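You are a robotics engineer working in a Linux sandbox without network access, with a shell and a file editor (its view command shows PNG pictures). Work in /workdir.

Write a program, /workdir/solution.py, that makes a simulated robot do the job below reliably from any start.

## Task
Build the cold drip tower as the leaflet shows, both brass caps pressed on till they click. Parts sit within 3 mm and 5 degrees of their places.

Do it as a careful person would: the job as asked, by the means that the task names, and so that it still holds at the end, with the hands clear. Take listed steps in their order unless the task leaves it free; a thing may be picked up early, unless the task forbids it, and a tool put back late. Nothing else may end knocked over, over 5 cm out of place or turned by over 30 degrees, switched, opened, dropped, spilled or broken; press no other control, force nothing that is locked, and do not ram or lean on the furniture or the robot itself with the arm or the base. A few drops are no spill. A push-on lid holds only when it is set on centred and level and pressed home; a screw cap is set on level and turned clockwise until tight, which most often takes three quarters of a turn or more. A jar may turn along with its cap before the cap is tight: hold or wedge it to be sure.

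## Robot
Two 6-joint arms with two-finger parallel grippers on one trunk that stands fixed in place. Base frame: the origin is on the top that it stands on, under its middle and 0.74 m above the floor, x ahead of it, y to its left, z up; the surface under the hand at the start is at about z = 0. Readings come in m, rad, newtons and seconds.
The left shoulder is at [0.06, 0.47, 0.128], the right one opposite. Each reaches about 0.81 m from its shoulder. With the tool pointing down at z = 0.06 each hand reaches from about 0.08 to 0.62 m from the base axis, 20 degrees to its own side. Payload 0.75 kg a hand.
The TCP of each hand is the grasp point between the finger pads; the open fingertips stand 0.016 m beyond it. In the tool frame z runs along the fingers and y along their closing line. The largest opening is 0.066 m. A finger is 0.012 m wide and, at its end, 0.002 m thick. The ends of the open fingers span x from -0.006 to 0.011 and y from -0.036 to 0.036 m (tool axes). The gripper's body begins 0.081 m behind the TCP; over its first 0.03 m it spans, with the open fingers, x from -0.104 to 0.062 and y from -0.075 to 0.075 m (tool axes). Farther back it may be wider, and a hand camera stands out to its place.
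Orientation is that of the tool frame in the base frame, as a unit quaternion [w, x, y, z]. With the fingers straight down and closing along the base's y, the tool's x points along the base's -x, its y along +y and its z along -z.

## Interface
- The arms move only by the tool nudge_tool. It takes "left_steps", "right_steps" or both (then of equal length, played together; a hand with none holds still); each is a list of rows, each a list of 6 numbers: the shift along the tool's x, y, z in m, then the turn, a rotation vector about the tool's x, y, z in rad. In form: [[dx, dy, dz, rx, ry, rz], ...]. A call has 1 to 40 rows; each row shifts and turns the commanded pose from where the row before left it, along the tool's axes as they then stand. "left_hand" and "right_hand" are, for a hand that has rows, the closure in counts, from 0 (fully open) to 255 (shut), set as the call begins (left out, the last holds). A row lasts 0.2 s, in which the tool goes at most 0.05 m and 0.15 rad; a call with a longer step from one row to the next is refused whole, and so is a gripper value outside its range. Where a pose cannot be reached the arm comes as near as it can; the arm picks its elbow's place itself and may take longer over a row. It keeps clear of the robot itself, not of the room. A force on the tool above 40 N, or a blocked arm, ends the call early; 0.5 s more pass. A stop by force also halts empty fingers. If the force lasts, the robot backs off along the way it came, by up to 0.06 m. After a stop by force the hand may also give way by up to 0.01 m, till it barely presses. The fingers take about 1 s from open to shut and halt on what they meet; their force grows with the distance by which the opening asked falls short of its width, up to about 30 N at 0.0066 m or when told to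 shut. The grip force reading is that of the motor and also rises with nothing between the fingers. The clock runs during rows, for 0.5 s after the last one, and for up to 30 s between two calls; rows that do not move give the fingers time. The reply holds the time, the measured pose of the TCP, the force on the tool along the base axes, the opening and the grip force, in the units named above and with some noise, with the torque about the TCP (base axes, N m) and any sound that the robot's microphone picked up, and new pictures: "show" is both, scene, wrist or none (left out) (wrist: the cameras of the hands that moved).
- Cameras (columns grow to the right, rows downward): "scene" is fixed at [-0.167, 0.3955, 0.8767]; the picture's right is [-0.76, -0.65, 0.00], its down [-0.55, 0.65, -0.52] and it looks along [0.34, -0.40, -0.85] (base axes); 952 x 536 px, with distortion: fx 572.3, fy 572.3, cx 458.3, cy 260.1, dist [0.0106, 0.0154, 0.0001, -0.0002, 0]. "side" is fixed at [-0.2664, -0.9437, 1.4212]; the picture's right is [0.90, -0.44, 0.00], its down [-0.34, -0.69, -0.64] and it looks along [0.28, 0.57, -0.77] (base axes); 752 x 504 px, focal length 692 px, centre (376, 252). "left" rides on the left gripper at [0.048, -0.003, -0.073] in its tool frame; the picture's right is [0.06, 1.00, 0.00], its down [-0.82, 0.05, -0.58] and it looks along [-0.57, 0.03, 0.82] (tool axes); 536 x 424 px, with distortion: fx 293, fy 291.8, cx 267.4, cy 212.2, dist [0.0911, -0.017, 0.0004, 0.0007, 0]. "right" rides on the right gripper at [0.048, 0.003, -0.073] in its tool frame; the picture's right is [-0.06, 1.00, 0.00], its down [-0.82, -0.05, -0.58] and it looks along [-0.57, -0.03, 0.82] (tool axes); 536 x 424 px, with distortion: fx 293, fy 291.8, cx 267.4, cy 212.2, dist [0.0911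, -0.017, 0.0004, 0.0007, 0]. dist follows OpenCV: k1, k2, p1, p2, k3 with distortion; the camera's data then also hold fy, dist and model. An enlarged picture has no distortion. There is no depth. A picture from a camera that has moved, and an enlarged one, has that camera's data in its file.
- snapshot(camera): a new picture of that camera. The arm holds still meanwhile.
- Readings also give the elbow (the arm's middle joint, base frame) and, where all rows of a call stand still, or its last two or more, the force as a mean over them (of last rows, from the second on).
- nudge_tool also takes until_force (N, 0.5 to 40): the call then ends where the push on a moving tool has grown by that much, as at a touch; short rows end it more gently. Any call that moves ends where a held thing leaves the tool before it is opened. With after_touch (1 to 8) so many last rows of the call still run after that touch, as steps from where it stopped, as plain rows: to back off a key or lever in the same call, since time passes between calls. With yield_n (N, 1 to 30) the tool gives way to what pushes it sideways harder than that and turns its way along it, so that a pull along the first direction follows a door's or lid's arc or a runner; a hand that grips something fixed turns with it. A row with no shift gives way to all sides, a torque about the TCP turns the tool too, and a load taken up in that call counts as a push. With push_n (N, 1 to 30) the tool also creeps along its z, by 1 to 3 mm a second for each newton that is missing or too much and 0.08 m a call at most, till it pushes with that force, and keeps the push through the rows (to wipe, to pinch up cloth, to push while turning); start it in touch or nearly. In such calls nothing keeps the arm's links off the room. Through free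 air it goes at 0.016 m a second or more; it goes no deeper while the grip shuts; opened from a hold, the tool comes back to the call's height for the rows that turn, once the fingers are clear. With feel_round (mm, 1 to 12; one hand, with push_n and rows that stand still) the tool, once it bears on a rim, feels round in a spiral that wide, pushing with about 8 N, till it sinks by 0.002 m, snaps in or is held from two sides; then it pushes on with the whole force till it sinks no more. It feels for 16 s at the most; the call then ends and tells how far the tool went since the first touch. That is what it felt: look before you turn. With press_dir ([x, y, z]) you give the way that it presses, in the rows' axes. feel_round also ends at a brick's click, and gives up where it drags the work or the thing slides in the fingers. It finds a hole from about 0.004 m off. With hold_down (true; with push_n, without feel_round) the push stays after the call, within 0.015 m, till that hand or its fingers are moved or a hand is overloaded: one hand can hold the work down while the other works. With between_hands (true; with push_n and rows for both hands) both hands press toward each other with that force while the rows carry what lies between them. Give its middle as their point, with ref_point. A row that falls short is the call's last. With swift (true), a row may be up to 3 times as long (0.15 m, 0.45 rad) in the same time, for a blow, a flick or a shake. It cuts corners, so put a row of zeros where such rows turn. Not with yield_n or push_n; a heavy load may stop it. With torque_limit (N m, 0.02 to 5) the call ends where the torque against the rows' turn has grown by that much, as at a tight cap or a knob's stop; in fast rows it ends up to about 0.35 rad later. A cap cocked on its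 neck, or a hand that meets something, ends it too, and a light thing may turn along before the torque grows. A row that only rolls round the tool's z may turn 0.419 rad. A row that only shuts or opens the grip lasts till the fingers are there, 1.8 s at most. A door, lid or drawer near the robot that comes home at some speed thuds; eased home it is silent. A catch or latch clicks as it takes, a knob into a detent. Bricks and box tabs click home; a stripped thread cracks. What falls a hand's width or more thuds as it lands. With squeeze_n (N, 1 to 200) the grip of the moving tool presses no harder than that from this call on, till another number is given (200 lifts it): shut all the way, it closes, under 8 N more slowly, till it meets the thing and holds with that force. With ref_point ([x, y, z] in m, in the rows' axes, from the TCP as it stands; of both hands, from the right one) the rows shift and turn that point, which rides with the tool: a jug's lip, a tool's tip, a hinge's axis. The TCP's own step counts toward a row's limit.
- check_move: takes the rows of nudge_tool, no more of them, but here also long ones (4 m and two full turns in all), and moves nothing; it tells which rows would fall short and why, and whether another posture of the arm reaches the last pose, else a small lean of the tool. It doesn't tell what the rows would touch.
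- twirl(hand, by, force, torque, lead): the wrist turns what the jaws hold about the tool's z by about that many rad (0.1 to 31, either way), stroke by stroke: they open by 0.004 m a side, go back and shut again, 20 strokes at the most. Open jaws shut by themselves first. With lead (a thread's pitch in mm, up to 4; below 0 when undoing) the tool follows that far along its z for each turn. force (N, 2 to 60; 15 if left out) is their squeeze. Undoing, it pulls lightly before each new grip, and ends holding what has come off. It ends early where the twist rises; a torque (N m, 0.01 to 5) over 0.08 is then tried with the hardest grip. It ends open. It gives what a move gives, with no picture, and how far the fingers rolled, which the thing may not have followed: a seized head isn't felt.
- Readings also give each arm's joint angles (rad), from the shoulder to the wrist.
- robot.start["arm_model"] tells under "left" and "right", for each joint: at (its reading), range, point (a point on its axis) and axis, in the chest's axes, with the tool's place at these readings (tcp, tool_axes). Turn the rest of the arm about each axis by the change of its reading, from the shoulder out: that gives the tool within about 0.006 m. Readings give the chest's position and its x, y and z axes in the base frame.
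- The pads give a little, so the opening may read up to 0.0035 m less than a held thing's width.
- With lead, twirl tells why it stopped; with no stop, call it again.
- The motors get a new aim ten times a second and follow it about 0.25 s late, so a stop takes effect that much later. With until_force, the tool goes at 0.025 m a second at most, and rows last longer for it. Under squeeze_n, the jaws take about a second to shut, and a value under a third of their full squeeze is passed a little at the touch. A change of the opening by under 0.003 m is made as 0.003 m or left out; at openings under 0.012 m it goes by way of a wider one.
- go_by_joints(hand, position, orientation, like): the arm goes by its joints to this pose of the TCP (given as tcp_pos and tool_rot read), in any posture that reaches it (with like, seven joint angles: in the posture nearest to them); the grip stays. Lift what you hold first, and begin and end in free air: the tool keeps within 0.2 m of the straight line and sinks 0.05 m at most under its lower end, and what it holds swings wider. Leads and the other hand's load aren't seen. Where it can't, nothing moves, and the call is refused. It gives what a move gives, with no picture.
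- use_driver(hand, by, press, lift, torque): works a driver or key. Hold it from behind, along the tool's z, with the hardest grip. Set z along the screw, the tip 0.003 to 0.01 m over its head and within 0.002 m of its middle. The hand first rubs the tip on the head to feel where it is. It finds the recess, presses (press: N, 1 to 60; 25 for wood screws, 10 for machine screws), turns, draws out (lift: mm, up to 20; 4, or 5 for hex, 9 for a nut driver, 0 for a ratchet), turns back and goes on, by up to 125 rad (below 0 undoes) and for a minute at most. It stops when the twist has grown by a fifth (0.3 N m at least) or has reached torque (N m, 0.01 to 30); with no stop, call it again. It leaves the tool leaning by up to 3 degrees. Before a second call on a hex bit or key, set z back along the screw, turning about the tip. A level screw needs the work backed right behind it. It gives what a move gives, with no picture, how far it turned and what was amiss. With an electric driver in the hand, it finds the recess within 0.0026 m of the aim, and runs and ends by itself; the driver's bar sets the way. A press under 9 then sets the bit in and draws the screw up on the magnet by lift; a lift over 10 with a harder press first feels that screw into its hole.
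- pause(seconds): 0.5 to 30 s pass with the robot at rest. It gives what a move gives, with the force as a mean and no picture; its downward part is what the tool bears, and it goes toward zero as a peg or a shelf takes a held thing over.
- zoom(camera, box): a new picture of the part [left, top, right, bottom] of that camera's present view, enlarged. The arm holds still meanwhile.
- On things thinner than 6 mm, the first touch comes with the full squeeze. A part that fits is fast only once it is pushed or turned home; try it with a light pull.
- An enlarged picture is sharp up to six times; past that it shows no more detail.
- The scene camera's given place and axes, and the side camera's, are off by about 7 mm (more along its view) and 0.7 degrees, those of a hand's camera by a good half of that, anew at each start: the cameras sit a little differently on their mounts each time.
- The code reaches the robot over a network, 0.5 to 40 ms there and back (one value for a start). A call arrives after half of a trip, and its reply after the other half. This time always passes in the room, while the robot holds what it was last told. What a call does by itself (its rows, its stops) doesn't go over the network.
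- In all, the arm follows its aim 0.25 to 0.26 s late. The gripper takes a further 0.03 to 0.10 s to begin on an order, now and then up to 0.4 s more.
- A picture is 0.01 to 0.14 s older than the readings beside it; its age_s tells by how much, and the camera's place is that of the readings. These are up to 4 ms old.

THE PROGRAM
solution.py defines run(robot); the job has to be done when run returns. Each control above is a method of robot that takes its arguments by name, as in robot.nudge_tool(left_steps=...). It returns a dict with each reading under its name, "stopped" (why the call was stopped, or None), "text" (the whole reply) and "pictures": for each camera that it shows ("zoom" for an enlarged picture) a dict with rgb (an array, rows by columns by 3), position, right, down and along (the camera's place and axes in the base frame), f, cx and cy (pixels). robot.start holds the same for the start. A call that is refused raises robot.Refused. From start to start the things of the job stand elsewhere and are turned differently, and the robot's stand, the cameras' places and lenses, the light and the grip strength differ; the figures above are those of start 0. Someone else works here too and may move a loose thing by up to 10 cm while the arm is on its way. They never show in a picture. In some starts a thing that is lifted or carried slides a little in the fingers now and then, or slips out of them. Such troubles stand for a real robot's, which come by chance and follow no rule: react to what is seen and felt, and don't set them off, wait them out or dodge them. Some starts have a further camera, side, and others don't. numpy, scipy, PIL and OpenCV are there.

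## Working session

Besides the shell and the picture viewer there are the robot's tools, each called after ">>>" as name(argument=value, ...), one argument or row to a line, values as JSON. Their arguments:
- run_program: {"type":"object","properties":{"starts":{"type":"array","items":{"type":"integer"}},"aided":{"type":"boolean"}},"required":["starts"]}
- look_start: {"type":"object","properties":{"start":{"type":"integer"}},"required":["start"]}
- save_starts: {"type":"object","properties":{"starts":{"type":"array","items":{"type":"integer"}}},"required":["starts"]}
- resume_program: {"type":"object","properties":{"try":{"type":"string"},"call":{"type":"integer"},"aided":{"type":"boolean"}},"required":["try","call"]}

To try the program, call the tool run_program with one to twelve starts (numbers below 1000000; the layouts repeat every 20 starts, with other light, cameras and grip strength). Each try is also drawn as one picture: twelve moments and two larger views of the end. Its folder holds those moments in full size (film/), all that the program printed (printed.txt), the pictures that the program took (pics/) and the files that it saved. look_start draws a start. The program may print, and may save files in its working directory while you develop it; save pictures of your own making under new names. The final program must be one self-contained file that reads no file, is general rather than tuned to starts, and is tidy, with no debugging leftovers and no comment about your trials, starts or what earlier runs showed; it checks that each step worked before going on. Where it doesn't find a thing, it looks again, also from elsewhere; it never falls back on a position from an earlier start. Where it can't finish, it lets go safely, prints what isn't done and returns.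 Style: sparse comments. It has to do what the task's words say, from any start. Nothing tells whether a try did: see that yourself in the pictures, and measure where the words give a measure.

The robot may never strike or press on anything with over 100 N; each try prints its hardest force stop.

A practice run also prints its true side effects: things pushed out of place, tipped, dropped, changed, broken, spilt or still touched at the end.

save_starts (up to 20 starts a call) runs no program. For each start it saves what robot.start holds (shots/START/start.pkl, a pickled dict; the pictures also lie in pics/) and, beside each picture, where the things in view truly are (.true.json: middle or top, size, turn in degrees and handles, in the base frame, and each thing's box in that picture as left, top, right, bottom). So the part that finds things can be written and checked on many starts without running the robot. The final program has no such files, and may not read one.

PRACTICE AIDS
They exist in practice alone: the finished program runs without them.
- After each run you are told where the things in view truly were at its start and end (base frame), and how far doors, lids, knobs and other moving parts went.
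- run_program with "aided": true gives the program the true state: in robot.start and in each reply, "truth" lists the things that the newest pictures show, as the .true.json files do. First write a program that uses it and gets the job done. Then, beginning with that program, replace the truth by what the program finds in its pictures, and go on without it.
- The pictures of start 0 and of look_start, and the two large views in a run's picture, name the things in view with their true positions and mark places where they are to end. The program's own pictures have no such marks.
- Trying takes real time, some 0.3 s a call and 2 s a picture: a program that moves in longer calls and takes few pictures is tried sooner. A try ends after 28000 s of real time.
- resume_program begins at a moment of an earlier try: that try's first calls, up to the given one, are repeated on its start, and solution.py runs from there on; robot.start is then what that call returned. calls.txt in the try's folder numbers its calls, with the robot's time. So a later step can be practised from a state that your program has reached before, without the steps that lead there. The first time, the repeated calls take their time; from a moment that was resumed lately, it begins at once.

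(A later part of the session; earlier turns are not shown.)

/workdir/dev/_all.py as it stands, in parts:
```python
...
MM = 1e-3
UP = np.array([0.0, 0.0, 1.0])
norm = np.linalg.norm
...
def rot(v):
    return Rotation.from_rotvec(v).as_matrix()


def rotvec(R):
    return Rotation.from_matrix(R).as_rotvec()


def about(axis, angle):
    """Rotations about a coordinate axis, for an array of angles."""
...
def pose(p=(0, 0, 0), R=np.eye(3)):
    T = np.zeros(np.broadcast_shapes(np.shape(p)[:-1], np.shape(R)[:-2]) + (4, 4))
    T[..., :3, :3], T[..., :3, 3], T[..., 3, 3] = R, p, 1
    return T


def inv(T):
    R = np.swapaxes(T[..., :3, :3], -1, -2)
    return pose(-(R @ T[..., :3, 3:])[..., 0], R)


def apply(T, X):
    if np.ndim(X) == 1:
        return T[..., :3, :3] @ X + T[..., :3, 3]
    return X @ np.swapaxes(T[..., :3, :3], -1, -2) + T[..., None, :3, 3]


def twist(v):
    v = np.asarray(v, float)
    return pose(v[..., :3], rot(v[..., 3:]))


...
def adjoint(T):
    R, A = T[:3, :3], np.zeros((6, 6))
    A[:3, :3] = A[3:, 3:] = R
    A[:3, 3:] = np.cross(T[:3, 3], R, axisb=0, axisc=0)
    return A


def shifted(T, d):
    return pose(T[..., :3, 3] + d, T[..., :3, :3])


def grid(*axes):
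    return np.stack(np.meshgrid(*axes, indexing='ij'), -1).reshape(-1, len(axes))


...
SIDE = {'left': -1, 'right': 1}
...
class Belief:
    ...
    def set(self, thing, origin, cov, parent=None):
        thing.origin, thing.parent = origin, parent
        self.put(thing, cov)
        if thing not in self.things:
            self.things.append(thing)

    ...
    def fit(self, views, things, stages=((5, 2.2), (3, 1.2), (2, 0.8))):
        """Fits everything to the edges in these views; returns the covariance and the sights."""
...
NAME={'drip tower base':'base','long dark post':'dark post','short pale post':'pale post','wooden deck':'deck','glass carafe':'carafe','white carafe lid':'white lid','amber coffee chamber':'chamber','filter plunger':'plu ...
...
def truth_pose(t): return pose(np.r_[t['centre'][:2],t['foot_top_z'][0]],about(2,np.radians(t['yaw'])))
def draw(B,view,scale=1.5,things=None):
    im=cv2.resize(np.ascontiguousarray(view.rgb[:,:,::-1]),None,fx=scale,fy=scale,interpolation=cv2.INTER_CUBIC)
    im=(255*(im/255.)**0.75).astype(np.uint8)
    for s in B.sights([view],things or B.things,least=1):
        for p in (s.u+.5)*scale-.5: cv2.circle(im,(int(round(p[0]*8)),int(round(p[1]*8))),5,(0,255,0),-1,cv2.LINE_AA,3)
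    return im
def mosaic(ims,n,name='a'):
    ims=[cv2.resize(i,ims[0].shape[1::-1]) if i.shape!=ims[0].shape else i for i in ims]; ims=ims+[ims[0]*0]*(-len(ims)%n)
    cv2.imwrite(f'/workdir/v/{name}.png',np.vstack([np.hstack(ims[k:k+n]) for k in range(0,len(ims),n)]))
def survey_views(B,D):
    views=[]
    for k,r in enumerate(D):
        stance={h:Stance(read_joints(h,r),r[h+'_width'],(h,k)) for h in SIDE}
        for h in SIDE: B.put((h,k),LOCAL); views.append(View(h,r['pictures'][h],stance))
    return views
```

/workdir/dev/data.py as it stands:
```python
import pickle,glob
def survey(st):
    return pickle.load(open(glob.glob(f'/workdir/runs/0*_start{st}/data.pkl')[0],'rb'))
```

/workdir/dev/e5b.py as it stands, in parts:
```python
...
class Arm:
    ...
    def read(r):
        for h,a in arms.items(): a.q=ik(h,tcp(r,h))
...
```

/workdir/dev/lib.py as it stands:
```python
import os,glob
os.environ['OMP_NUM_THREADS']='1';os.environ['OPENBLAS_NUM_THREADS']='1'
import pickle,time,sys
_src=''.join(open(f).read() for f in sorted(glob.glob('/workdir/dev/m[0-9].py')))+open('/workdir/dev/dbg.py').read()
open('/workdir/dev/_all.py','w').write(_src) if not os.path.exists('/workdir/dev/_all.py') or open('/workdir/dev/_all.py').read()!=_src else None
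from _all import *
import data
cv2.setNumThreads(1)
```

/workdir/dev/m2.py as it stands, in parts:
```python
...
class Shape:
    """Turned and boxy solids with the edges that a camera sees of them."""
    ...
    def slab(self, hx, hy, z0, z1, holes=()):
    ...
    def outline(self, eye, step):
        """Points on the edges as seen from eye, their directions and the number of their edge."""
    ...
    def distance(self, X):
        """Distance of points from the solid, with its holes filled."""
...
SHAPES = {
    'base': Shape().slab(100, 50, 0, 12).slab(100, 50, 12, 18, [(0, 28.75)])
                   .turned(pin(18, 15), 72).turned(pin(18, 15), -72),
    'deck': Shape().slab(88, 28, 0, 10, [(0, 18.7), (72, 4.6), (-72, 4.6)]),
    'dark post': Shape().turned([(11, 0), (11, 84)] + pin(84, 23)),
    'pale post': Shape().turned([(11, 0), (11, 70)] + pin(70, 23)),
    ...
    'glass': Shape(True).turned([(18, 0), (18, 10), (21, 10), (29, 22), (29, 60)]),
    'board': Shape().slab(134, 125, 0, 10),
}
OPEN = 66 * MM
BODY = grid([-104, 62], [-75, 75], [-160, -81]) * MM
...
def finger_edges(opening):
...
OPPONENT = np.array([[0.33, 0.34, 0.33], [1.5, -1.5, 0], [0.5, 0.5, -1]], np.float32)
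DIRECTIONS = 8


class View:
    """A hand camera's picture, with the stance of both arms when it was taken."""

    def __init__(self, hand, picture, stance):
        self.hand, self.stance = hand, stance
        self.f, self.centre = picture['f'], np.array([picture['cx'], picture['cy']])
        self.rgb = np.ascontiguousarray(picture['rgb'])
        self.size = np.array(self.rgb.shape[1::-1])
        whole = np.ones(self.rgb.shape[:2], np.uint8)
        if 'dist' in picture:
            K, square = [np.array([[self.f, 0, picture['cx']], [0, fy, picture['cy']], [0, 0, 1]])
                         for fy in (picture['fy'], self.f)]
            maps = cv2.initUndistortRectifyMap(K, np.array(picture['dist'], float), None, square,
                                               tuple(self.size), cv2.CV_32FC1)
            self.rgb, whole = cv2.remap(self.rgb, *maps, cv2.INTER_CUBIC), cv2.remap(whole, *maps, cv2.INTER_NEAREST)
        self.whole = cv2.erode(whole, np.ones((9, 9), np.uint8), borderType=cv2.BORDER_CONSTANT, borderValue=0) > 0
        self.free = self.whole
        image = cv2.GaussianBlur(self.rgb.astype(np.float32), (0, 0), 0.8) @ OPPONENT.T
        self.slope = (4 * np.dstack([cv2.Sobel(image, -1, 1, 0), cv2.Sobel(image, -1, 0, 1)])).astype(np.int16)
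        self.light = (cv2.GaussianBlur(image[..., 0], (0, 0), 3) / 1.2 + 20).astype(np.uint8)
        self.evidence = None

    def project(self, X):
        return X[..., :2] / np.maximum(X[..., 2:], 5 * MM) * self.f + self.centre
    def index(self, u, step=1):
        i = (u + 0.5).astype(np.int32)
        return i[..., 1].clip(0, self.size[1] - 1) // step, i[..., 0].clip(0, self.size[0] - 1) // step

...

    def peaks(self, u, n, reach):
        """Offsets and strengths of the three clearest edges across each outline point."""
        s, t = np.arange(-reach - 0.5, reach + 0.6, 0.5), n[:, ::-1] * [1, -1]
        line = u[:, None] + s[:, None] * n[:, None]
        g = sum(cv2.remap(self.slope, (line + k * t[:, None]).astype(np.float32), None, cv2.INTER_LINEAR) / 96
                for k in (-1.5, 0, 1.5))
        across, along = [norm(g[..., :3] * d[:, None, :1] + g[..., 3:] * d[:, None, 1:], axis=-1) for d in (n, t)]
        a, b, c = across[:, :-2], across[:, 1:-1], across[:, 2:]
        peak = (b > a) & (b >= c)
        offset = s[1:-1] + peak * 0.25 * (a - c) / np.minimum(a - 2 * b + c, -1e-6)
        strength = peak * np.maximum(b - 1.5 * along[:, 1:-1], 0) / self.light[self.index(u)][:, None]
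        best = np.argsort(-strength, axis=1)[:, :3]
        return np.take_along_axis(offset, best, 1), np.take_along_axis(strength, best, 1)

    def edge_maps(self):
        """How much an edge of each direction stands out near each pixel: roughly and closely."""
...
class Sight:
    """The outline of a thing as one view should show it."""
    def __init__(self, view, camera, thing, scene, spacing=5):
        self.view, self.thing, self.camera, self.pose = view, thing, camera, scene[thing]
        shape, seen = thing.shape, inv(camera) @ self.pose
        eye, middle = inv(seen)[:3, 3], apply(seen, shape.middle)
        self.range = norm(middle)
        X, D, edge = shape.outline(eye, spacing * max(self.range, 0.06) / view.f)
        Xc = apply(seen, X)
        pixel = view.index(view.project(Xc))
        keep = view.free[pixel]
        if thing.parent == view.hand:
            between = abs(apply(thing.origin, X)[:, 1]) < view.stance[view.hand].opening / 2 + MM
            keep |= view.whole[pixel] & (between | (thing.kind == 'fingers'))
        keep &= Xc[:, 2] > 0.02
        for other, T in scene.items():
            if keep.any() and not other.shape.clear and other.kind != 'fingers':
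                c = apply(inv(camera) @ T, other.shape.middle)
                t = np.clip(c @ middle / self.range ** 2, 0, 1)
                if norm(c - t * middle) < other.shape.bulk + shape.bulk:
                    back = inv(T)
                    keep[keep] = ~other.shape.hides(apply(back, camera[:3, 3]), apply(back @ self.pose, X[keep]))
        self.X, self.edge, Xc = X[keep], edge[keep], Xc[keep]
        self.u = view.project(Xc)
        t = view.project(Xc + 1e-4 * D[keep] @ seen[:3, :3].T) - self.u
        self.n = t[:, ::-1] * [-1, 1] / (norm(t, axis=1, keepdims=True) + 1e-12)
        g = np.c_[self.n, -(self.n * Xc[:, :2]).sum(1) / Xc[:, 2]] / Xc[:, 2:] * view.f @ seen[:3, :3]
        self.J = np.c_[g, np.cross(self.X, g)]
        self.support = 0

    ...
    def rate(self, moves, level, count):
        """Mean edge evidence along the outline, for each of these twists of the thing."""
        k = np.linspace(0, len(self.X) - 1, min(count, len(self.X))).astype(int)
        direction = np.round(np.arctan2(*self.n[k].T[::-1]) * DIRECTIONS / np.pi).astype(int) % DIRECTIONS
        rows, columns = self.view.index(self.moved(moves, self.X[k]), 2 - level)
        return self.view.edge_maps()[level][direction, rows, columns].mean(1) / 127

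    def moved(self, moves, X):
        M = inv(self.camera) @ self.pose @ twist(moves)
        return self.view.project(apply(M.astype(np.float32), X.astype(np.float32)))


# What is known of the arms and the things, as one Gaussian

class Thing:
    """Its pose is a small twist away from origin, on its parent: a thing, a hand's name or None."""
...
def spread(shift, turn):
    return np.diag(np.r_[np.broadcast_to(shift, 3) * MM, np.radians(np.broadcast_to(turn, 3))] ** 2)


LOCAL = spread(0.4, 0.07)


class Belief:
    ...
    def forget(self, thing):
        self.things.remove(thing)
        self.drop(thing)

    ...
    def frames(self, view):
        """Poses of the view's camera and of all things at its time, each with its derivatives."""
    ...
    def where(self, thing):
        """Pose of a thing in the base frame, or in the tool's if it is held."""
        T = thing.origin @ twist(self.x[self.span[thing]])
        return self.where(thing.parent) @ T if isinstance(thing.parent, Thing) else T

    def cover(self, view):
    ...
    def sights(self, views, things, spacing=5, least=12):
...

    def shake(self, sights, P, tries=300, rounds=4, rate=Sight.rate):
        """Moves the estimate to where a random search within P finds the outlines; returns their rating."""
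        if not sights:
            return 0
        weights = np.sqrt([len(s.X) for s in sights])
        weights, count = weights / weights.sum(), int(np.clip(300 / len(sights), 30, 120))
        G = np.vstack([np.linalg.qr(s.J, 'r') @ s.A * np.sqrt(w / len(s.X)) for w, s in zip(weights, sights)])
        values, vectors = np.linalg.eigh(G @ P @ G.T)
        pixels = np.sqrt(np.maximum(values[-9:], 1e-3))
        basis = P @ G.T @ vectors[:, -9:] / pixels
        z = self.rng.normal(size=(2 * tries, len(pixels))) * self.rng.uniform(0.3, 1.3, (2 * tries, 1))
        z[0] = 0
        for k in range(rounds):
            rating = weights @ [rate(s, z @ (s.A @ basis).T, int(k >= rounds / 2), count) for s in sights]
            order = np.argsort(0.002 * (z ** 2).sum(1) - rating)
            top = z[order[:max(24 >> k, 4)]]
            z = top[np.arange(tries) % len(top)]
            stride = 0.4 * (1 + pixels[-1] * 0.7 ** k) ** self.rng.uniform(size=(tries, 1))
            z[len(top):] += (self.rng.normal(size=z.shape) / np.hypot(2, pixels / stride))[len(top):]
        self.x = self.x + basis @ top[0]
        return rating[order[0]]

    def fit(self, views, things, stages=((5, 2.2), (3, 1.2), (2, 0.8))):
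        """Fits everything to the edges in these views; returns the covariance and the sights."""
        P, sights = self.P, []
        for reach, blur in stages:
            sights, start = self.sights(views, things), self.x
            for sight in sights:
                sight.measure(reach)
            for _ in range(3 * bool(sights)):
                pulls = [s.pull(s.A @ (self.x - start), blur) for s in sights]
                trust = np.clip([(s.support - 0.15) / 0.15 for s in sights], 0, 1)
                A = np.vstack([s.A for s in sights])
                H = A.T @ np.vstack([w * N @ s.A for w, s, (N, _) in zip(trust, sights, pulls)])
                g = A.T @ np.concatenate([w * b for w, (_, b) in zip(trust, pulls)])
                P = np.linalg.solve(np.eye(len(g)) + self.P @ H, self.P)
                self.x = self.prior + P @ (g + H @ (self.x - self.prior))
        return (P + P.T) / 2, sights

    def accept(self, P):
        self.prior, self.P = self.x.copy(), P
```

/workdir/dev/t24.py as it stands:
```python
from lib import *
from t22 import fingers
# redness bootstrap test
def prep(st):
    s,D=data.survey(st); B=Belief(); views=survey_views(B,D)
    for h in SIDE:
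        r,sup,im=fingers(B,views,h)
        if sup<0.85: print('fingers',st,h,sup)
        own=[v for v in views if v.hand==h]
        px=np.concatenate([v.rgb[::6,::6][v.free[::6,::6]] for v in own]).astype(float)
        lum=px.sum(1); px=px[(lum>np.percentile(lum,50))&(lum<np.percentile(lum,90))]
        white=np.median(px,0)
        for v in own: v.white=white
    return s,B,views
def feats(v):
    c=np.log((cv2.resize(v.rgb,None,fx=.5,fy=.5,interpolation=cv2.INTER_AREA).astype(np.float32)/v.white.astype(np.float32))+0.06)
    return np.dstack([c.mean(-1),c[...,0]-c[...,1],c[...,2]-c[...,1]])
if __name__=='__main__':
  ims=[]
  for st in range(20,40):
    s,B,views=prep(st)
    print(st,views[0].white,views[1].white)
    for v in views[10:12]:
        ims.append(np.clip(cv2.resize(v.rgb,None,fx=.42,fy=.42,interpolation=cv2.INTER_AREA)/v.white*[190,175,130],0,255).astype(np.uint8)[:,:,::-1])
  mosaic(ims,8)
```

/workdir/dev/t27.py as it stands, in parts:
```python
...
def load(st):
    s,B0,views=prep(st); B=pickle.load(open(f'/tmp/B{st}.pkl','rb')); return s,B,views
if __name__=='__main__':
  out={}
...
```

View /workdir/v/a.png

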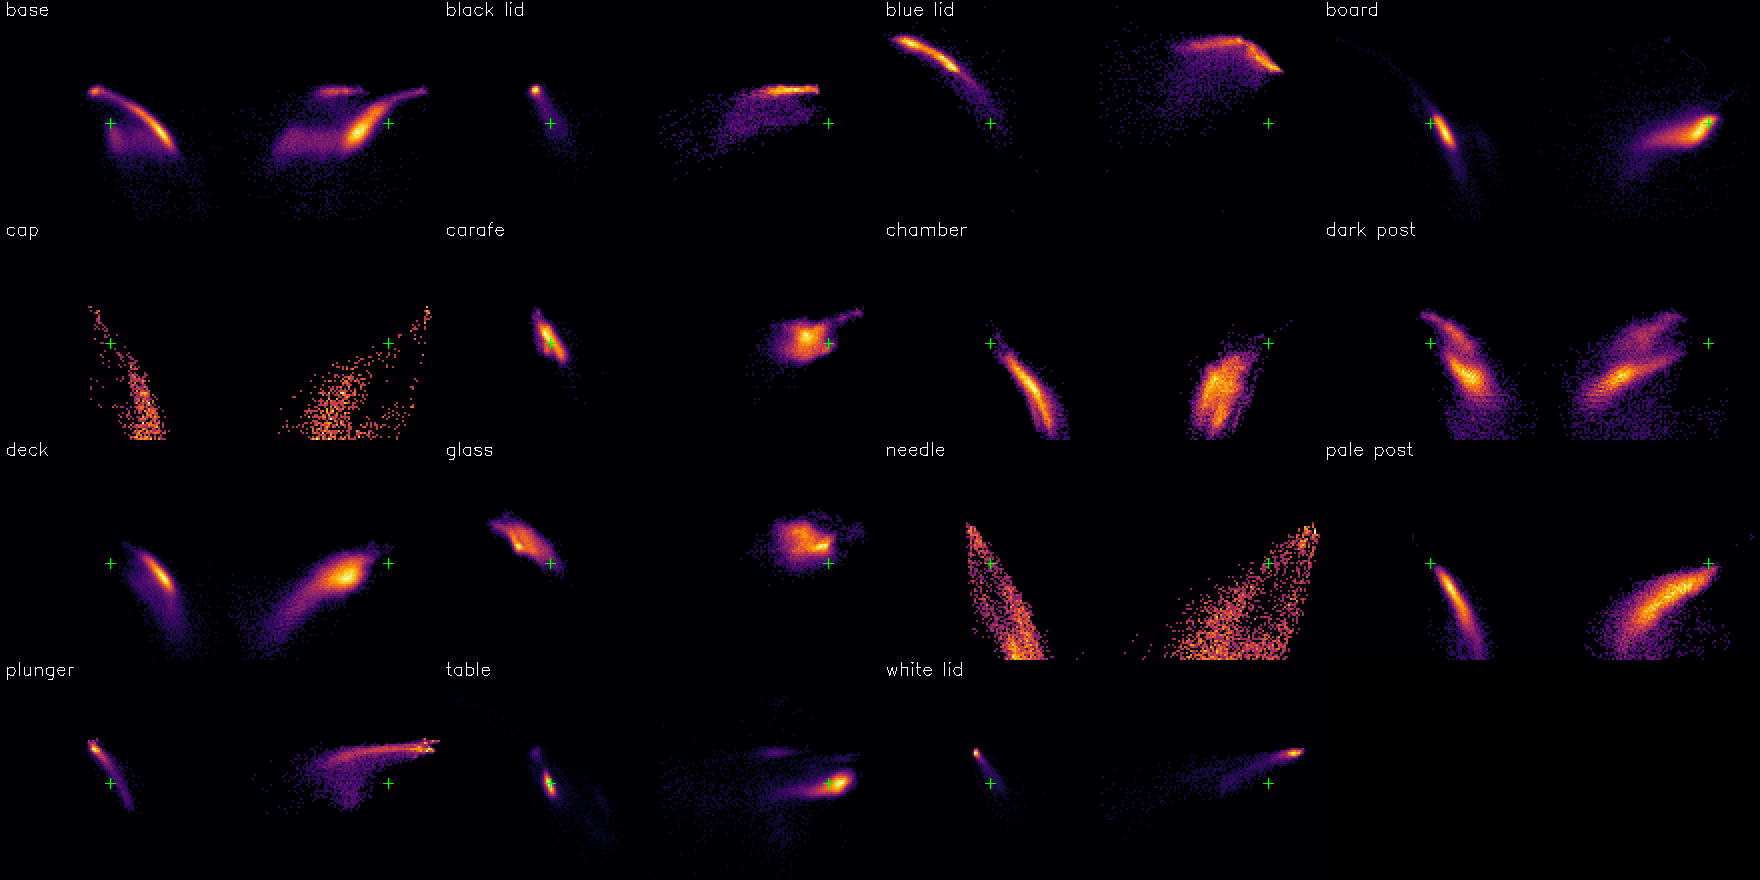

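```bash
cd /workdir/dev; cat > t29.py <<'E'
from lib import *
from t27 import load
ims=[]
for st in (22,30,28):
    s,B,views=load(st); b=[B.where(t)[:3,3] for t in B.things[1:3]]; m=(b[0]+b[1])/2
    L=Thing('leaflet',Shape().slab(148.5,210,0,1))
    lean=np.radians(58)
    B.set(L,pose([m[0]+0.154+0.1485*np.cos(lean),m[1]-0.014,0.1485*np.sin(lean)],about(1,-lean)),spread([8,10,8],[0.5,5,0.5]))
    r=B.shake(B.sights(views,[L]),B.P,tries=1000,rounds=6)
    P,S=B.fit(views,[L]); T=B.where(L)
    print(st,r,np.mean([x.support for x in S]),m,np.degrees(rotvec(T[:3,:3])),apply(T,grid([-.1485,.1485],[-.21,.21],[0]))*1e3)
    ims+=[draw(B,views[k],0.85,[L]) for k in (0,8,9,11)]
mosaic(ims,4)
E
python t29.py
```

```text
22 0.2717064073312931 0.9078184474639118 [ 0.34 -0.07  0.  ] [ -0.31 -60.3   -0.49] [[ 494.95 -296.93    4.7 ]
 [ 498.99  123.05    4.54]
 [ 642.09 -298.24  262.69]
 [ 646.13  121.74  262.53]]
30 0.2331978446401662 0.8041792010659866 [ 0.34 -0.02  0.  ] [  0.06 -60.47   0.22] [[ 498.09 -226.32    3.97]
 [ 496.52  193.67    3.56]
 [ 644.45 -225.53  262.4 ]
 [ 642.89  194.47  261.98]]
28 0.24701333514085286 0.8785652244693379 [0.28 0.03 0.  ] [  0.08 -60.12   0.06] [[ 441.34 -171.58    4.15]
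 [ 440.74  248.42    4.42]
 [ 589.31 -171.53  261.67]
 [ 588.7   248.47  261.93]]
```

View /workdir/v/a.png

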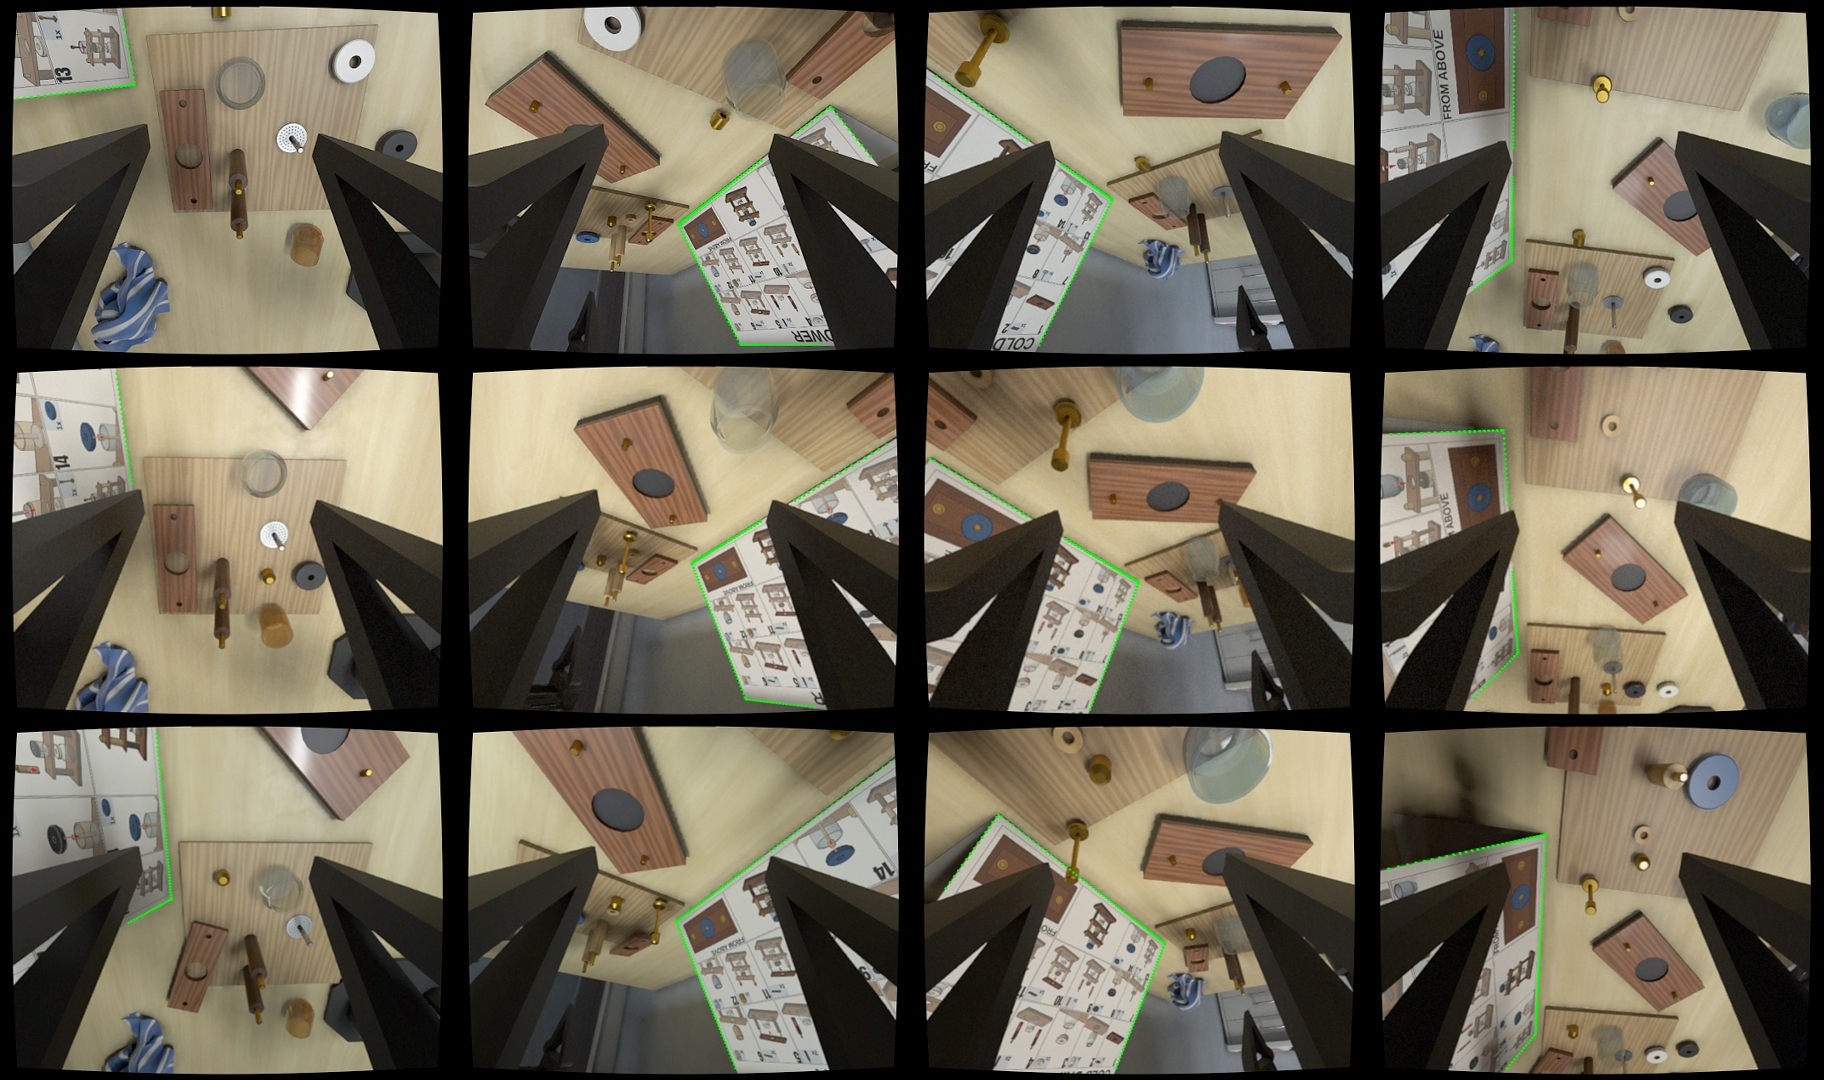

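```bash
cd /workdir/dev; cat > t28.py <<'E'
from lib import *
C=pickle.load(open('colours.pkl','rb'))
for k,a in sorted(C.items()):
    f=np.c_[a[:,0],a[:,1]+0.4*a[:,2],a[:,2]-0.15*a[:,0]]
    lo,m,hi=np.percentile(f,[20,50,80],axis=0); print(k,m.round(2),((hi-lo)/1.68).round(3).tolist())
E
python t28.py; cat > t30.py <<'E'
from lib import *
from t27 import load
import cProfile,pstats
s,B,views=load(22)
for v in views: v.edge_maps()
p=cProfile.Profile(); p.enable()
for k in range(3): S=B.sights(views,B.things[:1]); B.shake(S,B.P)
B.fit(views,B.things)
p.disable(); pstats.Stats(p).sort_stats('tottime').print_stats(14)
E
python t30.py | tail -22 | cut -c1-150
```

```text
base [-0.48  0.22  0.04] [0.307, 0.098, 0.087]
black lid [-0.7   0.02  0.33] [0.315, 0.017, 0.048]
blue lid [-0.37 -0.1   0.56] [0.485, 0.089, 0.151]
board [-0.21  0.05 -0.02] [0.253, 0.017, 0.049]
cap [-1.07 -0.13 -0.71] [0.335, 0.106, 0.293]
carafe [-0.32  0.01  0.08] [0.169, 0.024, 0.074]
chamber [-0.74  0.09 -0.22] [0.191, 0.029, 0.135]
dark post [-1.28  0.12 -0.03] [0.323, 0.059, 0.105]
deck [-0.71  0.24  0.01] [0.245, 0.027, 0.065]
glass [-0.31 -0.08  0.19] [0.225, 0.054, 0.087]
needle [-1.01 -0.12 -0.67] [0.637, 0.095, 0.314]
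pale post [-0.75  0.04 -0.16] [0.402, 0.026, 0.116]
plunger [-0.08  0.03  0.22] [0.665, 0.019, 0.07]
table [ 0.12 -0.01 -0.02] [0.163, 0.012, 0.036]
white lid [0.37 0.01 0.16] [0.153, 0.01, 0.018]
         701986 function calls in 1.771 seconds

   Ordered by: internal time
   List reduced from 192 to 14 due to restriction <14>

   ncalls  tottime  percall  cumtime  percall filename:lineno(function)
     7720    0.082    0.000    0.082    0.000 {method 'reduce' of 'numpy.ufunc' objects}
     2468    0.068    0.000    0.071    0.000 /workdir/dev/_all.py:45(apply)
      417    0.067    0.000    0.067    0.000 {remap}
     1054    0.067    0.000    0.067    0.000 /workdir/dev/_all.py:317(project)
    10959    0.066    0.000    0.162    0.000 /workdir/dev/_all.py:34(pose)
      139    0.056    0.000    0.202    0.001 /workdir/dev/_all.py:334(peaks)
      504    0.053    0.000    0.102    0.000 /workdir/dev/_all.py:209(hides)
      211    0.053    0.000    0.417    0.002 /workdir/dev/_all.py:370(__init__)
      211    0.048    0.000    0.111    0.001 /workdir/dev/_all.py:190(outline)
      264    0.046    0.000    0.515    0.002 /workdir/dev/_all.py:499(tool)
```

```bash
cd /workdir/dev; python - <<'E'
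s=open('m1.py').read()
s=s.replace('''    R, A = T[:3, :3], np.zeros((6, 6))
    A[:3, :3] = A[3:, 3:] = R
    A[:3, 3:] = np.cross(T[:3, 3], R, axisb=0, axisc=0)
    return A
''','''    (x, y, z), R, A = T[:3, 3], T[:3, :3], np.zeros((6, 6))
    A[:3, :3] = A[3:, 3:] = R
    A[:3, 3:] = np.array([[0, -z, y], [z, 0, -x], [-y, x, 0]]) @ R
    return A
''')
s=s.replace('''    T = np.zeros(np.broadcast_shapes(np.shape(p)[:-1], np.shape(R)[:-2]) + (4, 4))
''','''    T = np.zeros(max(np.shape(p)[:-1], np.shape(R)[:-2], key=len) + (4, 4))
''')
open('m1.py','w').write(s)
s=open('m2.py').read()
a=s.index('    def shake(self'); b=s.index('    def fit(self')
s=s[:a]+'''    def shake(self, sights, P, **effort):
        move, rating = search(sights, P, self.rng, **effort)
        self.x = self.x + move
        return rating

'''+s[b:]
s=s.replace('''# What is known of the arms''','''def search(sights, P, rng, tries=200, rounds=4, rate=Sight.rate):
    """The change of the unknowns, within P, that lays the outlines on the pictures best, and its rating."""
    if not sights:
        return np.zeros(len(P)), 0
    weights = np.sqrt([len(s.X) for s in sights])
    weights, count = weights / weights.sum(), int(np.clip(300 / len(sights), 30, 120))
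    G = np.vstack([np.linalg.qr(s.J, 'r') @ s.A * np.sqrt(w / len(s.X)) for w, s in zip(weights, sights)])
    values, vectors = np.linalg.eigh(G @ P @ G.T)
    pixels = np.sqrt(np.maximum(values[-9:], 1e-3))
    basis = P @ G.T @ vectors[:, -9:] / pixels
    z = rng.normal(size=(2 * tries, len(pixels))) * rng.uniform(0.3, 1.3, (2 * tries, 1))
    z[0] = 0
    for k in range(rounds):
        rating = weights @ [rate(s, z @ (s.A @ basis).T, int(k >= rounds / 2), count) for s in sights]
        order = np.argsort(0.002 * (z ** 2).sum(1) - rating)
        top = z[order[:max(24 >> k, 4)]]
        z = top[np.arange(tries) % len(top)]
        stride = 0.4 * (1 + pixels[-1] * 0.7 ** k) ** rng.uniform(size=(tries, 1))
        z[len(top):] += (rng.normal(size=z.shape) / np.hypot(2, pixels / stride))[len(top):]
    return basis @ top[0], rating[order[0]]


# What is known of the arms''')
s=s.replace('''    'board': Shape().slab(134, 125, 0, 10),
''','''    'board': Shape().slab(134, 125, 0, 10),
    'leaflet': Shape().slab(148.5, 210, 0, 1),
''')
s=s.replace('''DIRECTIONS = 8
''','''DIRECTIONS = 8
# Brightness, redness and blueness against the table top: mean and spread
TINTS = {
    'table': ([0.05, -0.005, -0.02], [0.3, 0.013, 0.04]), 'board': ([-0.21, 0.055, -0.02], [0.3, 0.017, 0.055]),
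    'base': ([-0.55, 0.23, 0.03], [0.35, 0.04, 0.08]), 'deck': ([-0.7, 0.24, 0.01], [0.3, 0.035, 0.07]),
    'dark post': ([-1.28, 0.12, -0.03], [0.3, 0.05, 0.11]), 'pale post': ([-0.85, 0.035, -0.19], [0.35, 0.03, 0.11]),
    'white lid': ([0.35, 0.01, 0.16], [0.17, 0.015, 0.03]), 'black lid': ([-0.75, 0.02, 0.33], [0.35, 0.02, 0.06]),
    'blue lid': ([-0.37, -0.12, 0.56], [0.5, 0.08, 0.13]), 'plunger': ([-0.1, 0.03, 0.23], [0.55, 0.02, 0.07]),
    'cap': ([-1.05, -0.13, -0.72], [0.45, 0.1, 0.25]), 'needle': ([-1.0, -0.12, -0.7], [0.55, 0.09, 0.27]),
    'carafe': ([-0.33, 0.01, 0.1], [0.18, 0.024, 0.055]), 'chamber': ([-0.74, 0.09, -0.24], [0.2, 0.03, 0.12]),
    'glass': ([-0.31, -0.09, 0.19], [0.23, 0.045, 0.08]),
}
''')
s=s.replace('''        self.evidence = None

    def project''','''        self.evidence = self.tint = None

    def project''')
s=s.replace('''    def peaks(self''','''    def likeness(self, kind, white):
        """How much more each pixel has this kind's colour than that of the wood; half size."""
        if self.tint is None:
            small = cv2.resize(self.rgb, tuple((self.size + 1) // 2), interpolation=cv2.INTER_AREA)
            mix = np.array([[1 / 3, 1 / 3, 1 / 3], [1, -1.4, 0.4], [-0.05, -1.05, 0.95]])
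            self.tint = (np.log(small / white + 0.06) @ mix.T).astype(np.float32)
        density = {}
        for name in {kind, 'table', 'board'}:
            mean, sd = np.float32(TINTS[name])
            density[name] = (1 + ((self.tint - mean) ** 2) @ sd ** -2 / 6) ** -4.5
        return density[kind] / (sum(density.values()) + 0.01)

    def peaks(self''')
open('m2.py','w').write(s)
E
cat > m3.py <<'E'


# Finding the things

CELL = 6 * MM
FIELD = np.arange(0.0, 0.56, CELL), np.arange(-0.6, 0.6, CELL), np.array([6, 16, 28, 42, 58, 76, 96]) * MM


def rests(shape):
    """The ways in which a shape may rest, with its middle over the origin."""
    if shape.slabs:
        turns = list(about(2, np.arange(12) * np.pi / 12))
    else:
        turns = [np.eye(3), about(0, np.pi)]
        if shape.height > shape.radius:
            turns += list(about(2, np.arange(10) * np.pi / 5) @ about(1, np.pi / 2))
    poses = [pose(-R @ shape.middle, R) for R in turns]
    return [shifted(T, UP * (5 * MM - lowest(shape, T))) for T in poses]


def skin(shape, step=6 * MM):
    """Points along a shape's edges and walls."""
    return np.concatenate([shape.outline(eye, step)[0] for eye in rot(np.outer([0, 1], UP * np.pi / 2)) @ [9, 0, 0]])


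def lowest(shape, T):
    return apply(T, skin(shape))[:, 2].min()


class World(Belief):
    def __init__(self):
        super().__init__()
        self.white = {}

    def calibrate(self, hand, views):
        """Takes the table's colour and the camera's place on the hand from its own pictures."""
        first = views[0]
        rgb = np.sort([view.rgb for view in views], axis=0)[-3]
        still = View(hand, dict(rgb=rgb, f=first.f, cx=first.centre[0], cy=first.centre[1]), first.stance)
        still.whole = still.free = first.whole
        fingers = Thing('fingers', finger_edges(first.stance[hand].opening))
        self.set(fingers, np.eye(4), spread(0.05, 0.05), hand)
        self.shake(self.sights([still], [fingers]), self.P, tries=1500, rounds=6)
        self.accept(self.fit([still], [fingers])[0])
        self.forget(fingers)
        for view in views:
            self.cover(view)
        pixels = np.concatenate([view.rgb[::6, ::6][view.free[::6, ::6]] for view in views]).astype(float)
        pixels = pixels[np.argsort(pixels.sum(1))]
        self.white[hand] = np.median(pixels[len(pixels) // 2:len(pixels) * 9 // 10], axis=0)

    def register(self, base, views):
        """Finds the base and the arms' errors together, first by colour and then by edges."""
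        spots = grid(np.arange(-120, 121, 16), np.arange(-72, 73, 16), [18]) * MM
        inside = (abs(spots[:, :2]) < [0.1, 0.05]).all(1) & (norm(spots[:, :2], axis=1) > 0.027)
        weights = np.where(inside, 1 / inside.sum(), -1 / (~inside).sum())
        maps = {v: cv2.GaussianBlur((v.likeness('base', self.white[v.hand]) - 0.5) * v.free[::2, ::2], (0, 0), 2)
                for v in views}

        def patch(sight, moves, *_):
            return maps[sight.view][sight.view.index(sight.moved(moves, spots), 2)] @ weights

        found = []
        for yaw in (0, np.pi / 2):
            self.x = self.prior.copy()
            self.set(base, pose([0.27, 0, 0], about(2, yaw)), spread([70, 70, 0], [0, 0, 35]))
            rating = self.shake(self.sights(views, [base], 12, 5), self.P, tries=400, rounds=8, rate=patch)
            found.append((rating, self.x.copy(), self.where(base)))
        _, self.x, T = max(found, key=lambda f: f[0])
        self.set(base, T, spread([20, 20, 0], [0, 0, 8]))
        self.shake(self.sights(views, [base], 12, 5), self.P / 4, rounds=6, rate=patch)
        self.shake(self.sights(views, [base]), self.P / 16, tries=300, rounds=6)
        P, sights = self.fit(views, [base], ((8, 3.5),) + STAGES)
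        if len(sights) < 4 or np.percentile([s.support for s in sights], 25) < 0.45:
            self.x = self.prior.copy()
            return False
        self.accept(P)
        return True

    def votes(self, kind, stages):
        """For each way to rest, how well the colours fit the thing at each place on the table."""
        shape, total, seen = SHAPES[kind], 0, 0
        for view, pixel, weight in stages:
            total, seen = total + view.likeness(kind, self.white[view.hand])[pixel] * weight, seen + weight
        volume = (total / (seen + 0.3)).reshape([len(axis) for axis in FIELD])
        near = np.arange(-np.ceil(shape.bulk / CELL) - 3, np.ceil(shape.bulk / CELL) + 4) * CELL
        heat = []
        for T in rests(shape):
            d = shape.distance(apply(inv(T), grid(near, near, FIELD[2]))).reshape(len(near), len(near), -1)
            inside, around = d < 3 * MM, (d > 8 * MM) & (d < 20 * MM) & (d < 3 * MM).any((0, 1))
            kernel = (inside / inside.sum() - 0.7 * around / around.sum()).astype(np.float32)
            heat.append(sum(cv2.filter2D(volume[..., k], -1, kernel[..., k], borderType=cv2.BORDER_CONSTANT)
                            for k in np.flatnonzero(inside.any((0, 1)))))
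        return np.array(heat)

    def voxels(self, views):
        points, result = grid(*FIELD).astype(np.float32), []
        for view in views:
            X = apply(inv(self.frames(view)[0][0]).astype(np.float32), points)
            u = view.project(X)
            weight = (view.free[view.index(u)] & (X[:, 2] > 0.03)) / (1 + ((X * X).sum(1) / 0.1) ** 2)
            result.append((view, tuple(i.astype(np.int16) for i in view.index(u, 2)), weight))
        return result

    def match(self, thing, T, stages, cov, rounds=2, **effort):
        """Refines a guess at a thing's pose by its edges; the rest stays as it is."""
        rating = 0
        for k in range(rounds):
            sights = [Sight(view, camera, thing, {**scene, thing: T}) for view, camera, scene in stages]
            sights = sorted((s for s in sights if len(s.X) >= 10), key=lambda s: -len(s.X))[:7]
            move, rating = search(sights, cov / 6 ** k, self.rng, **effort)
            T, rating = T @ twist(move), rating * (len(sights) > 1)
        return rating, T

    def crowded(self, thing, T):
        """Whether the thing would reach into another."""
        points = apply(T, np.r_[skin(thing.shape), [thing.shape.middle]])
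        return any(np.sort(other.shape.distance(apply(inv(self.where(other)), points)))[0] < -4 * MM
                   for other in self.things if other.parent not in SIDE)

    def find(self, thing, views, voxels):
        """Looks for a thing all over the table."""
        shape, heat = thing.shape, self.votes(thing.kind, voxels)
        stages = [(view, camera, {t: found[t][0] for t in self.things})
                  for view in views for (camera, _), found in [self.frames(view)]]
        cells = grid(*FIELD[:2], [0]).reshape(*heat.shape[1:], 3)
        for other in self.things:
            if other.kind == thing.kind or other.kind == 'leaflet':
                heat[:, other.shape.distance(apply(inv(self.where(other)), cells + UP * 0.02)) < 15 * MM] = 0
        cov = spread([6, 6, 5], [3, 3, 8] if shape.slabs else [12, 12, 0])
        best, typical = (0, None), TYPICAL.get(thing.kind, 0.36)
        for _ in range(5):
            spot = cells[np.unravel_index(heat.max(0).argmax(), heat.shape[1:])]
            close = norm(cells - spot, axis=-1) < 0.6 * shape.bulk + CELL
            nearest = sorted(stages, key=lambda s: norm(s[1][:3, 3] - spot))
            nearest = [s for s in nearest if s[0].whole[s[0].index(s[0].project(apply(inv(s[1]), spot)))]][:9]
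            votes, guesses = heat[:, close].max(1), []
            for T, vote, k in zip(rests(shape), votes, heat[:, close].argmax(1)):
                if vote > max(0.7 * votes.max(), 0.05):
                    guesses.append(self.match(thing, shifted(T, cells[close][k]), nearest[:6], cov, 1, tries=100))
            for _, T in sorted(guesses, key=lambda g: -g[0])[:3]:
                rating, T = self.match(thing, T, nearest, cov / 2)
                if DEBUG: print('   ', thing.kind, spot[:2] * 1e3, round(votes.max(), 2), len(guesses), round(rating, 2), T[2, 2].round(2), self.crowded(thing, T))
                if rating > best[0] and not self.crowded(thing, T):
                    best = rating, T
            if best[0] > 0.75 * typical:
                break
            heat[:, close] = 0
        if best[0] < 0.5 * typical:
            return 0
        self.set(thing, best[1], spread([3, 3, 3], [4, 4, 2 if shape.slabs else 0]))
        return best[0]


TYPICAL = {'carafe': 0.17, 'chamber': 0.23, 'glass': 0.23, 'board': 0.24, 'base': 0.26, 'deck': 0.3, 'pale post': 0.3}
DEBUG = False
E
python - <<'E'
s=open('/workdir/dev/m2.py').read()
s=s.replace("stages=((5, 2.2), (3, 1.2), (2, 0.8))):","stages=STAGES):").replace("LOCAL = spread(0.4, 0.07)\n","LOCAL = spread(0.4, 0.07)\nSTAGES = (5, 2.2), (3, 1.2), (2, 0.8)\n")
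open('/workdir/dev/m2.py','w').write(s)
E
cat > t31.py <<'E'
from lib import *
import _all
KINDS=['board','board','deck','deck','blue lid','white lid','black lid','dark post','dark post','glass','chamber','plunger','needle','pale post','pale post','cap','cap','carafe']
def survey(st,log=print):
    s,D=data.survey(st); B=World(); views=survey_views(B,D); t=time.time()
    for h in SIDE: B.calibrate(h,[v for v in views if v.hand==h])
    base=Thing('base'); ok=B.register(base,views); t1=time.time()-t
    e=B.where(base)[:3,3]-truth_pose(s['truth'][0])[:3,3]
    vox=B.voxels(views); out=[]
    for kind in KINDS:
        th=Thing(kind); r=B.find(th,views,vox)
        if not r: out.append(f'{kind} MISSING'); continue
        if kind=='board':
            T=B.where(th); B.set(th,pose(T[:3,3]*[1,1,0],about(2,np.arctan2(T[1,0],T[0,0]))),spread([3,3,0],[0,0,1]))
            if len(B.things)==3:
                m=sum(B.where(b)[:3,3] for b in B.things[1:])/2
                L=Thing('leaflet'); B.set(L,pose(m+[0.232,0.005,0.133],about(1,-np.pi/3)),spread([8,10,8],[0.5,2,0.5])); B.shake(B.sights(views,[L]),B.P,tries=400)
                B.accept(B.fit(views,B.things)[0])
            if r<0.16: out.append(f'board {r:.2f}')
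            continue
        T=B.where(th); c=apply(T,th.shape.middle)-e; tilt=np.degrees(np.arccos(np.clip(T[2,2],-1,1)))
        tr=min([x for x in s['truth'] if NAME[x['name']]==kind],key=lambda x:norm(c-x['centre'])); d=norm(c-tr['centre'])*1e3
        if r<0.75*TYPICAL.get(kind,.36) or ((d>5 or abs(tilt-tr['tilt'])>5) and not (kind=='cap' and d>50)): out.append(f"{kind} r{r:.2f} d{d:.0f} tilt {tilt:.0f}/{tr['tilt']}")
    t2=time.time()-t
    P,S=B.fit(views,B.things); B.accept(P)
    log(st,ok,out,round(t1),round(t2),round(time.time()-t),flush=True)
    pickle.dump(B,open(f'/tmp/W{st}.pkl','wb'))
    return s,B,views
if __name__=='__main__':
    a=[int(x) for x in sys.argv[1:]]; _all.DEBUG=len(a)==1
    for st in a: s,B,views=survey(st)
    if len(a)==1: mosaic([draw(B,views[k],0.85) for k in (0,4,6,10,12,16,1,5,7,11,13,17)],4)
E
time python t31.py 22
```

```text
Traceback (most recent call last):
  File "/workdir/dev/t31.py", line 31, in <module>
    for st in a: s,B,views=survey(st)
                           ~~~~~~^^^^
  File "/workdir/dev/t31.py", line 11, in survey
    th=Thing(kind); r=B.find(th,views,vox)
                      ~~~~~~^^^^^^^^^^^^^^
  File "/workdir/dev/_all.py", line 764, in find
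    guesses.append(self.match(thing, shifted(T, cells[close][k]), nearest[:6], cov, 1, tries=100))
                   ~~~~~~~~~~^^^^^^^^^^^^^^^^^^^^^^^^^^^^^^^^^^^^^^^^^^^^^^^^^^^^^^^^^^^^^^^^^^^^
  File "/workdir/dev/_all.py", line 735, in match
    move, rating = search(sights, cov / 6 ** k, self.rng, **effort)
                   ~~~~~~^^^^^^^^^^^^^^^^^^^^^^^^^^^^^^^^^^^^^^^^^^
  File "/workdir/dev/_all.py", line 456, in search
    G = np.vstack([np.linalg.qr(s.J, 'r') @ s.A * np.sqrt(w / len(s.X)) for w, s in zip(weights, sights)])
                                            ^^^
AttributeError: 'Sight' object has no attribute 'A'

real	0m8.342s
user	0m7.016s
sys	0m0.410s
```

```bash
cd /workdir/dev; sed -i 's/^        self.support = 0$/        self.A, self.support = np.eye(6), 0/' m2.py; time python t31.py 22
```

```text
    board [ 336. -324.] 0.61 12 0.27 1.0 False
    board [ 336. -324.] 0.61 12 0.14 1.0 False
    board [ 336. -324.] 0.61 12 0.15 1.0 False
    board [336. 192.] 0.58 12 0.29 1.0 False
    board [336. 192.] 0.58 12 0.28 1.0 False
    board [336. 192.] 0.58 12 0.11 1.0 False
    deck [438. 216.] 0.64 3 0.31 1.0 False
    deck [438. 216.] 0.64 3 0.31 1.0 False
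    deck [438. 216.] 0.64 3 0.3 1.0 False
    deck [ 438. -348.] 0.56 3 0.32 1.0 False
    deck [ 438. -348.] 0.56 3 0.31 1.0 False
    deck [ 438. -348.] 0.56 3 0.29 1.0 False
    blue lid [ 306. -444.] 0.67 2 0.4 1.0 False
    blue lid [ 306. -444.] 0.67 2 0.32 -1.0 False
    white lid [228. 102.] 0.59 2 0.41 1.0 False
    white lid [228. 102.] 0.59 2 0.27 -0.95 False
    black lid [234. -54.] 0.73 2 0.19 0.97 True
    black lid [234. -54.] 0.73 2 0.18 -0.95 True
    black lid [144. 216.] 0.66 2 0.39 1.0 False
    black lid [144. 216.] 0.66 2 0.35 -0.98 False
    dark post [366. 282.] 0.47 3 0.4 1.0 False
    dark post [366. 282.] 0.47 3 0.37 -1.0 False
    dark post [366. 282.] 0.47 3 0.05 -0.06 True
    dark post [366. 222.] 0.44 3 0.42 1.0 False
    dark post [366. 222.] 0.44 3 0.36 -1.0 True
    dark post [366. 222.] 0.44 3 0.1 -0.05 True
    glass [ 138. -210.] 0.61 12 0.24 1.0 False
    glass [ 138. -210.] 0.61 12 0.23 -1.0 False
    glass [ 138. -210.] 0.61 12 0.1 -0.12 False
    chamber [258. 378.] 0.6 12 0.23 0.01 False
    chamber [258. 378.] 0.6 12 0.23 -0.01 False
    chamber [258. 378.] 0.6 12 0.13 -0.24 False
    plunger [288. 198.] 0.57 11 0.43 1.0 False
    plunger [288. 198.] 0.57 11 0.09 -0.06 False
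    plunger [288. 198.] 0.57 11 0.08 -0.01 False
    needle [ 384. -204.] 0.57 2 0.41 1.0 False
    needle [ 384. -204.] 0.57 2 0.12 -1.0 False
    pale post [ 372. -420.] 0.38 10 0.31 1.0 False
    pale post [ 372. -420.] 0.38 10 0.16 -0.99 True
    pale post [ 372. -420.] 0.38 10 0.19 -0.06 True
    pale post [ 372. -360.] 0.37 10 0.32 1.0 False
    pale post [ 372. -360.] 0.37 10 0.18 -1.0 True
    pale post [ 372. -360.] 0.37 10 0.07 0.33 True
    cap [ 384. -204.] 0.65 12 0.43 -1.0 True
    cap [ 384. -204.] 0.65 12 0.34 0.99 True
    cap [ 384. -204.] 0.65 12 0.27 -0.49 False
    cap [378.  42.] 0.62 12 0.36 0.12 False
    cap [378.  42.] 0.62 12 0.36 0.1 False
    cap [378.  42.] 0.62 12 0.31 0.26 False
    carafe [360. 126.] 0.55 12 0.18 1.0 False
    carafe [360. 126.] 0.55 12 0.19 -1.0 True
    carafe [360. 126.] 0.55 12 0.09 0.16 True
22 True [] 6 21 24
real	0m26.825s
user	0m23.745s
sys	0m0.420s
```

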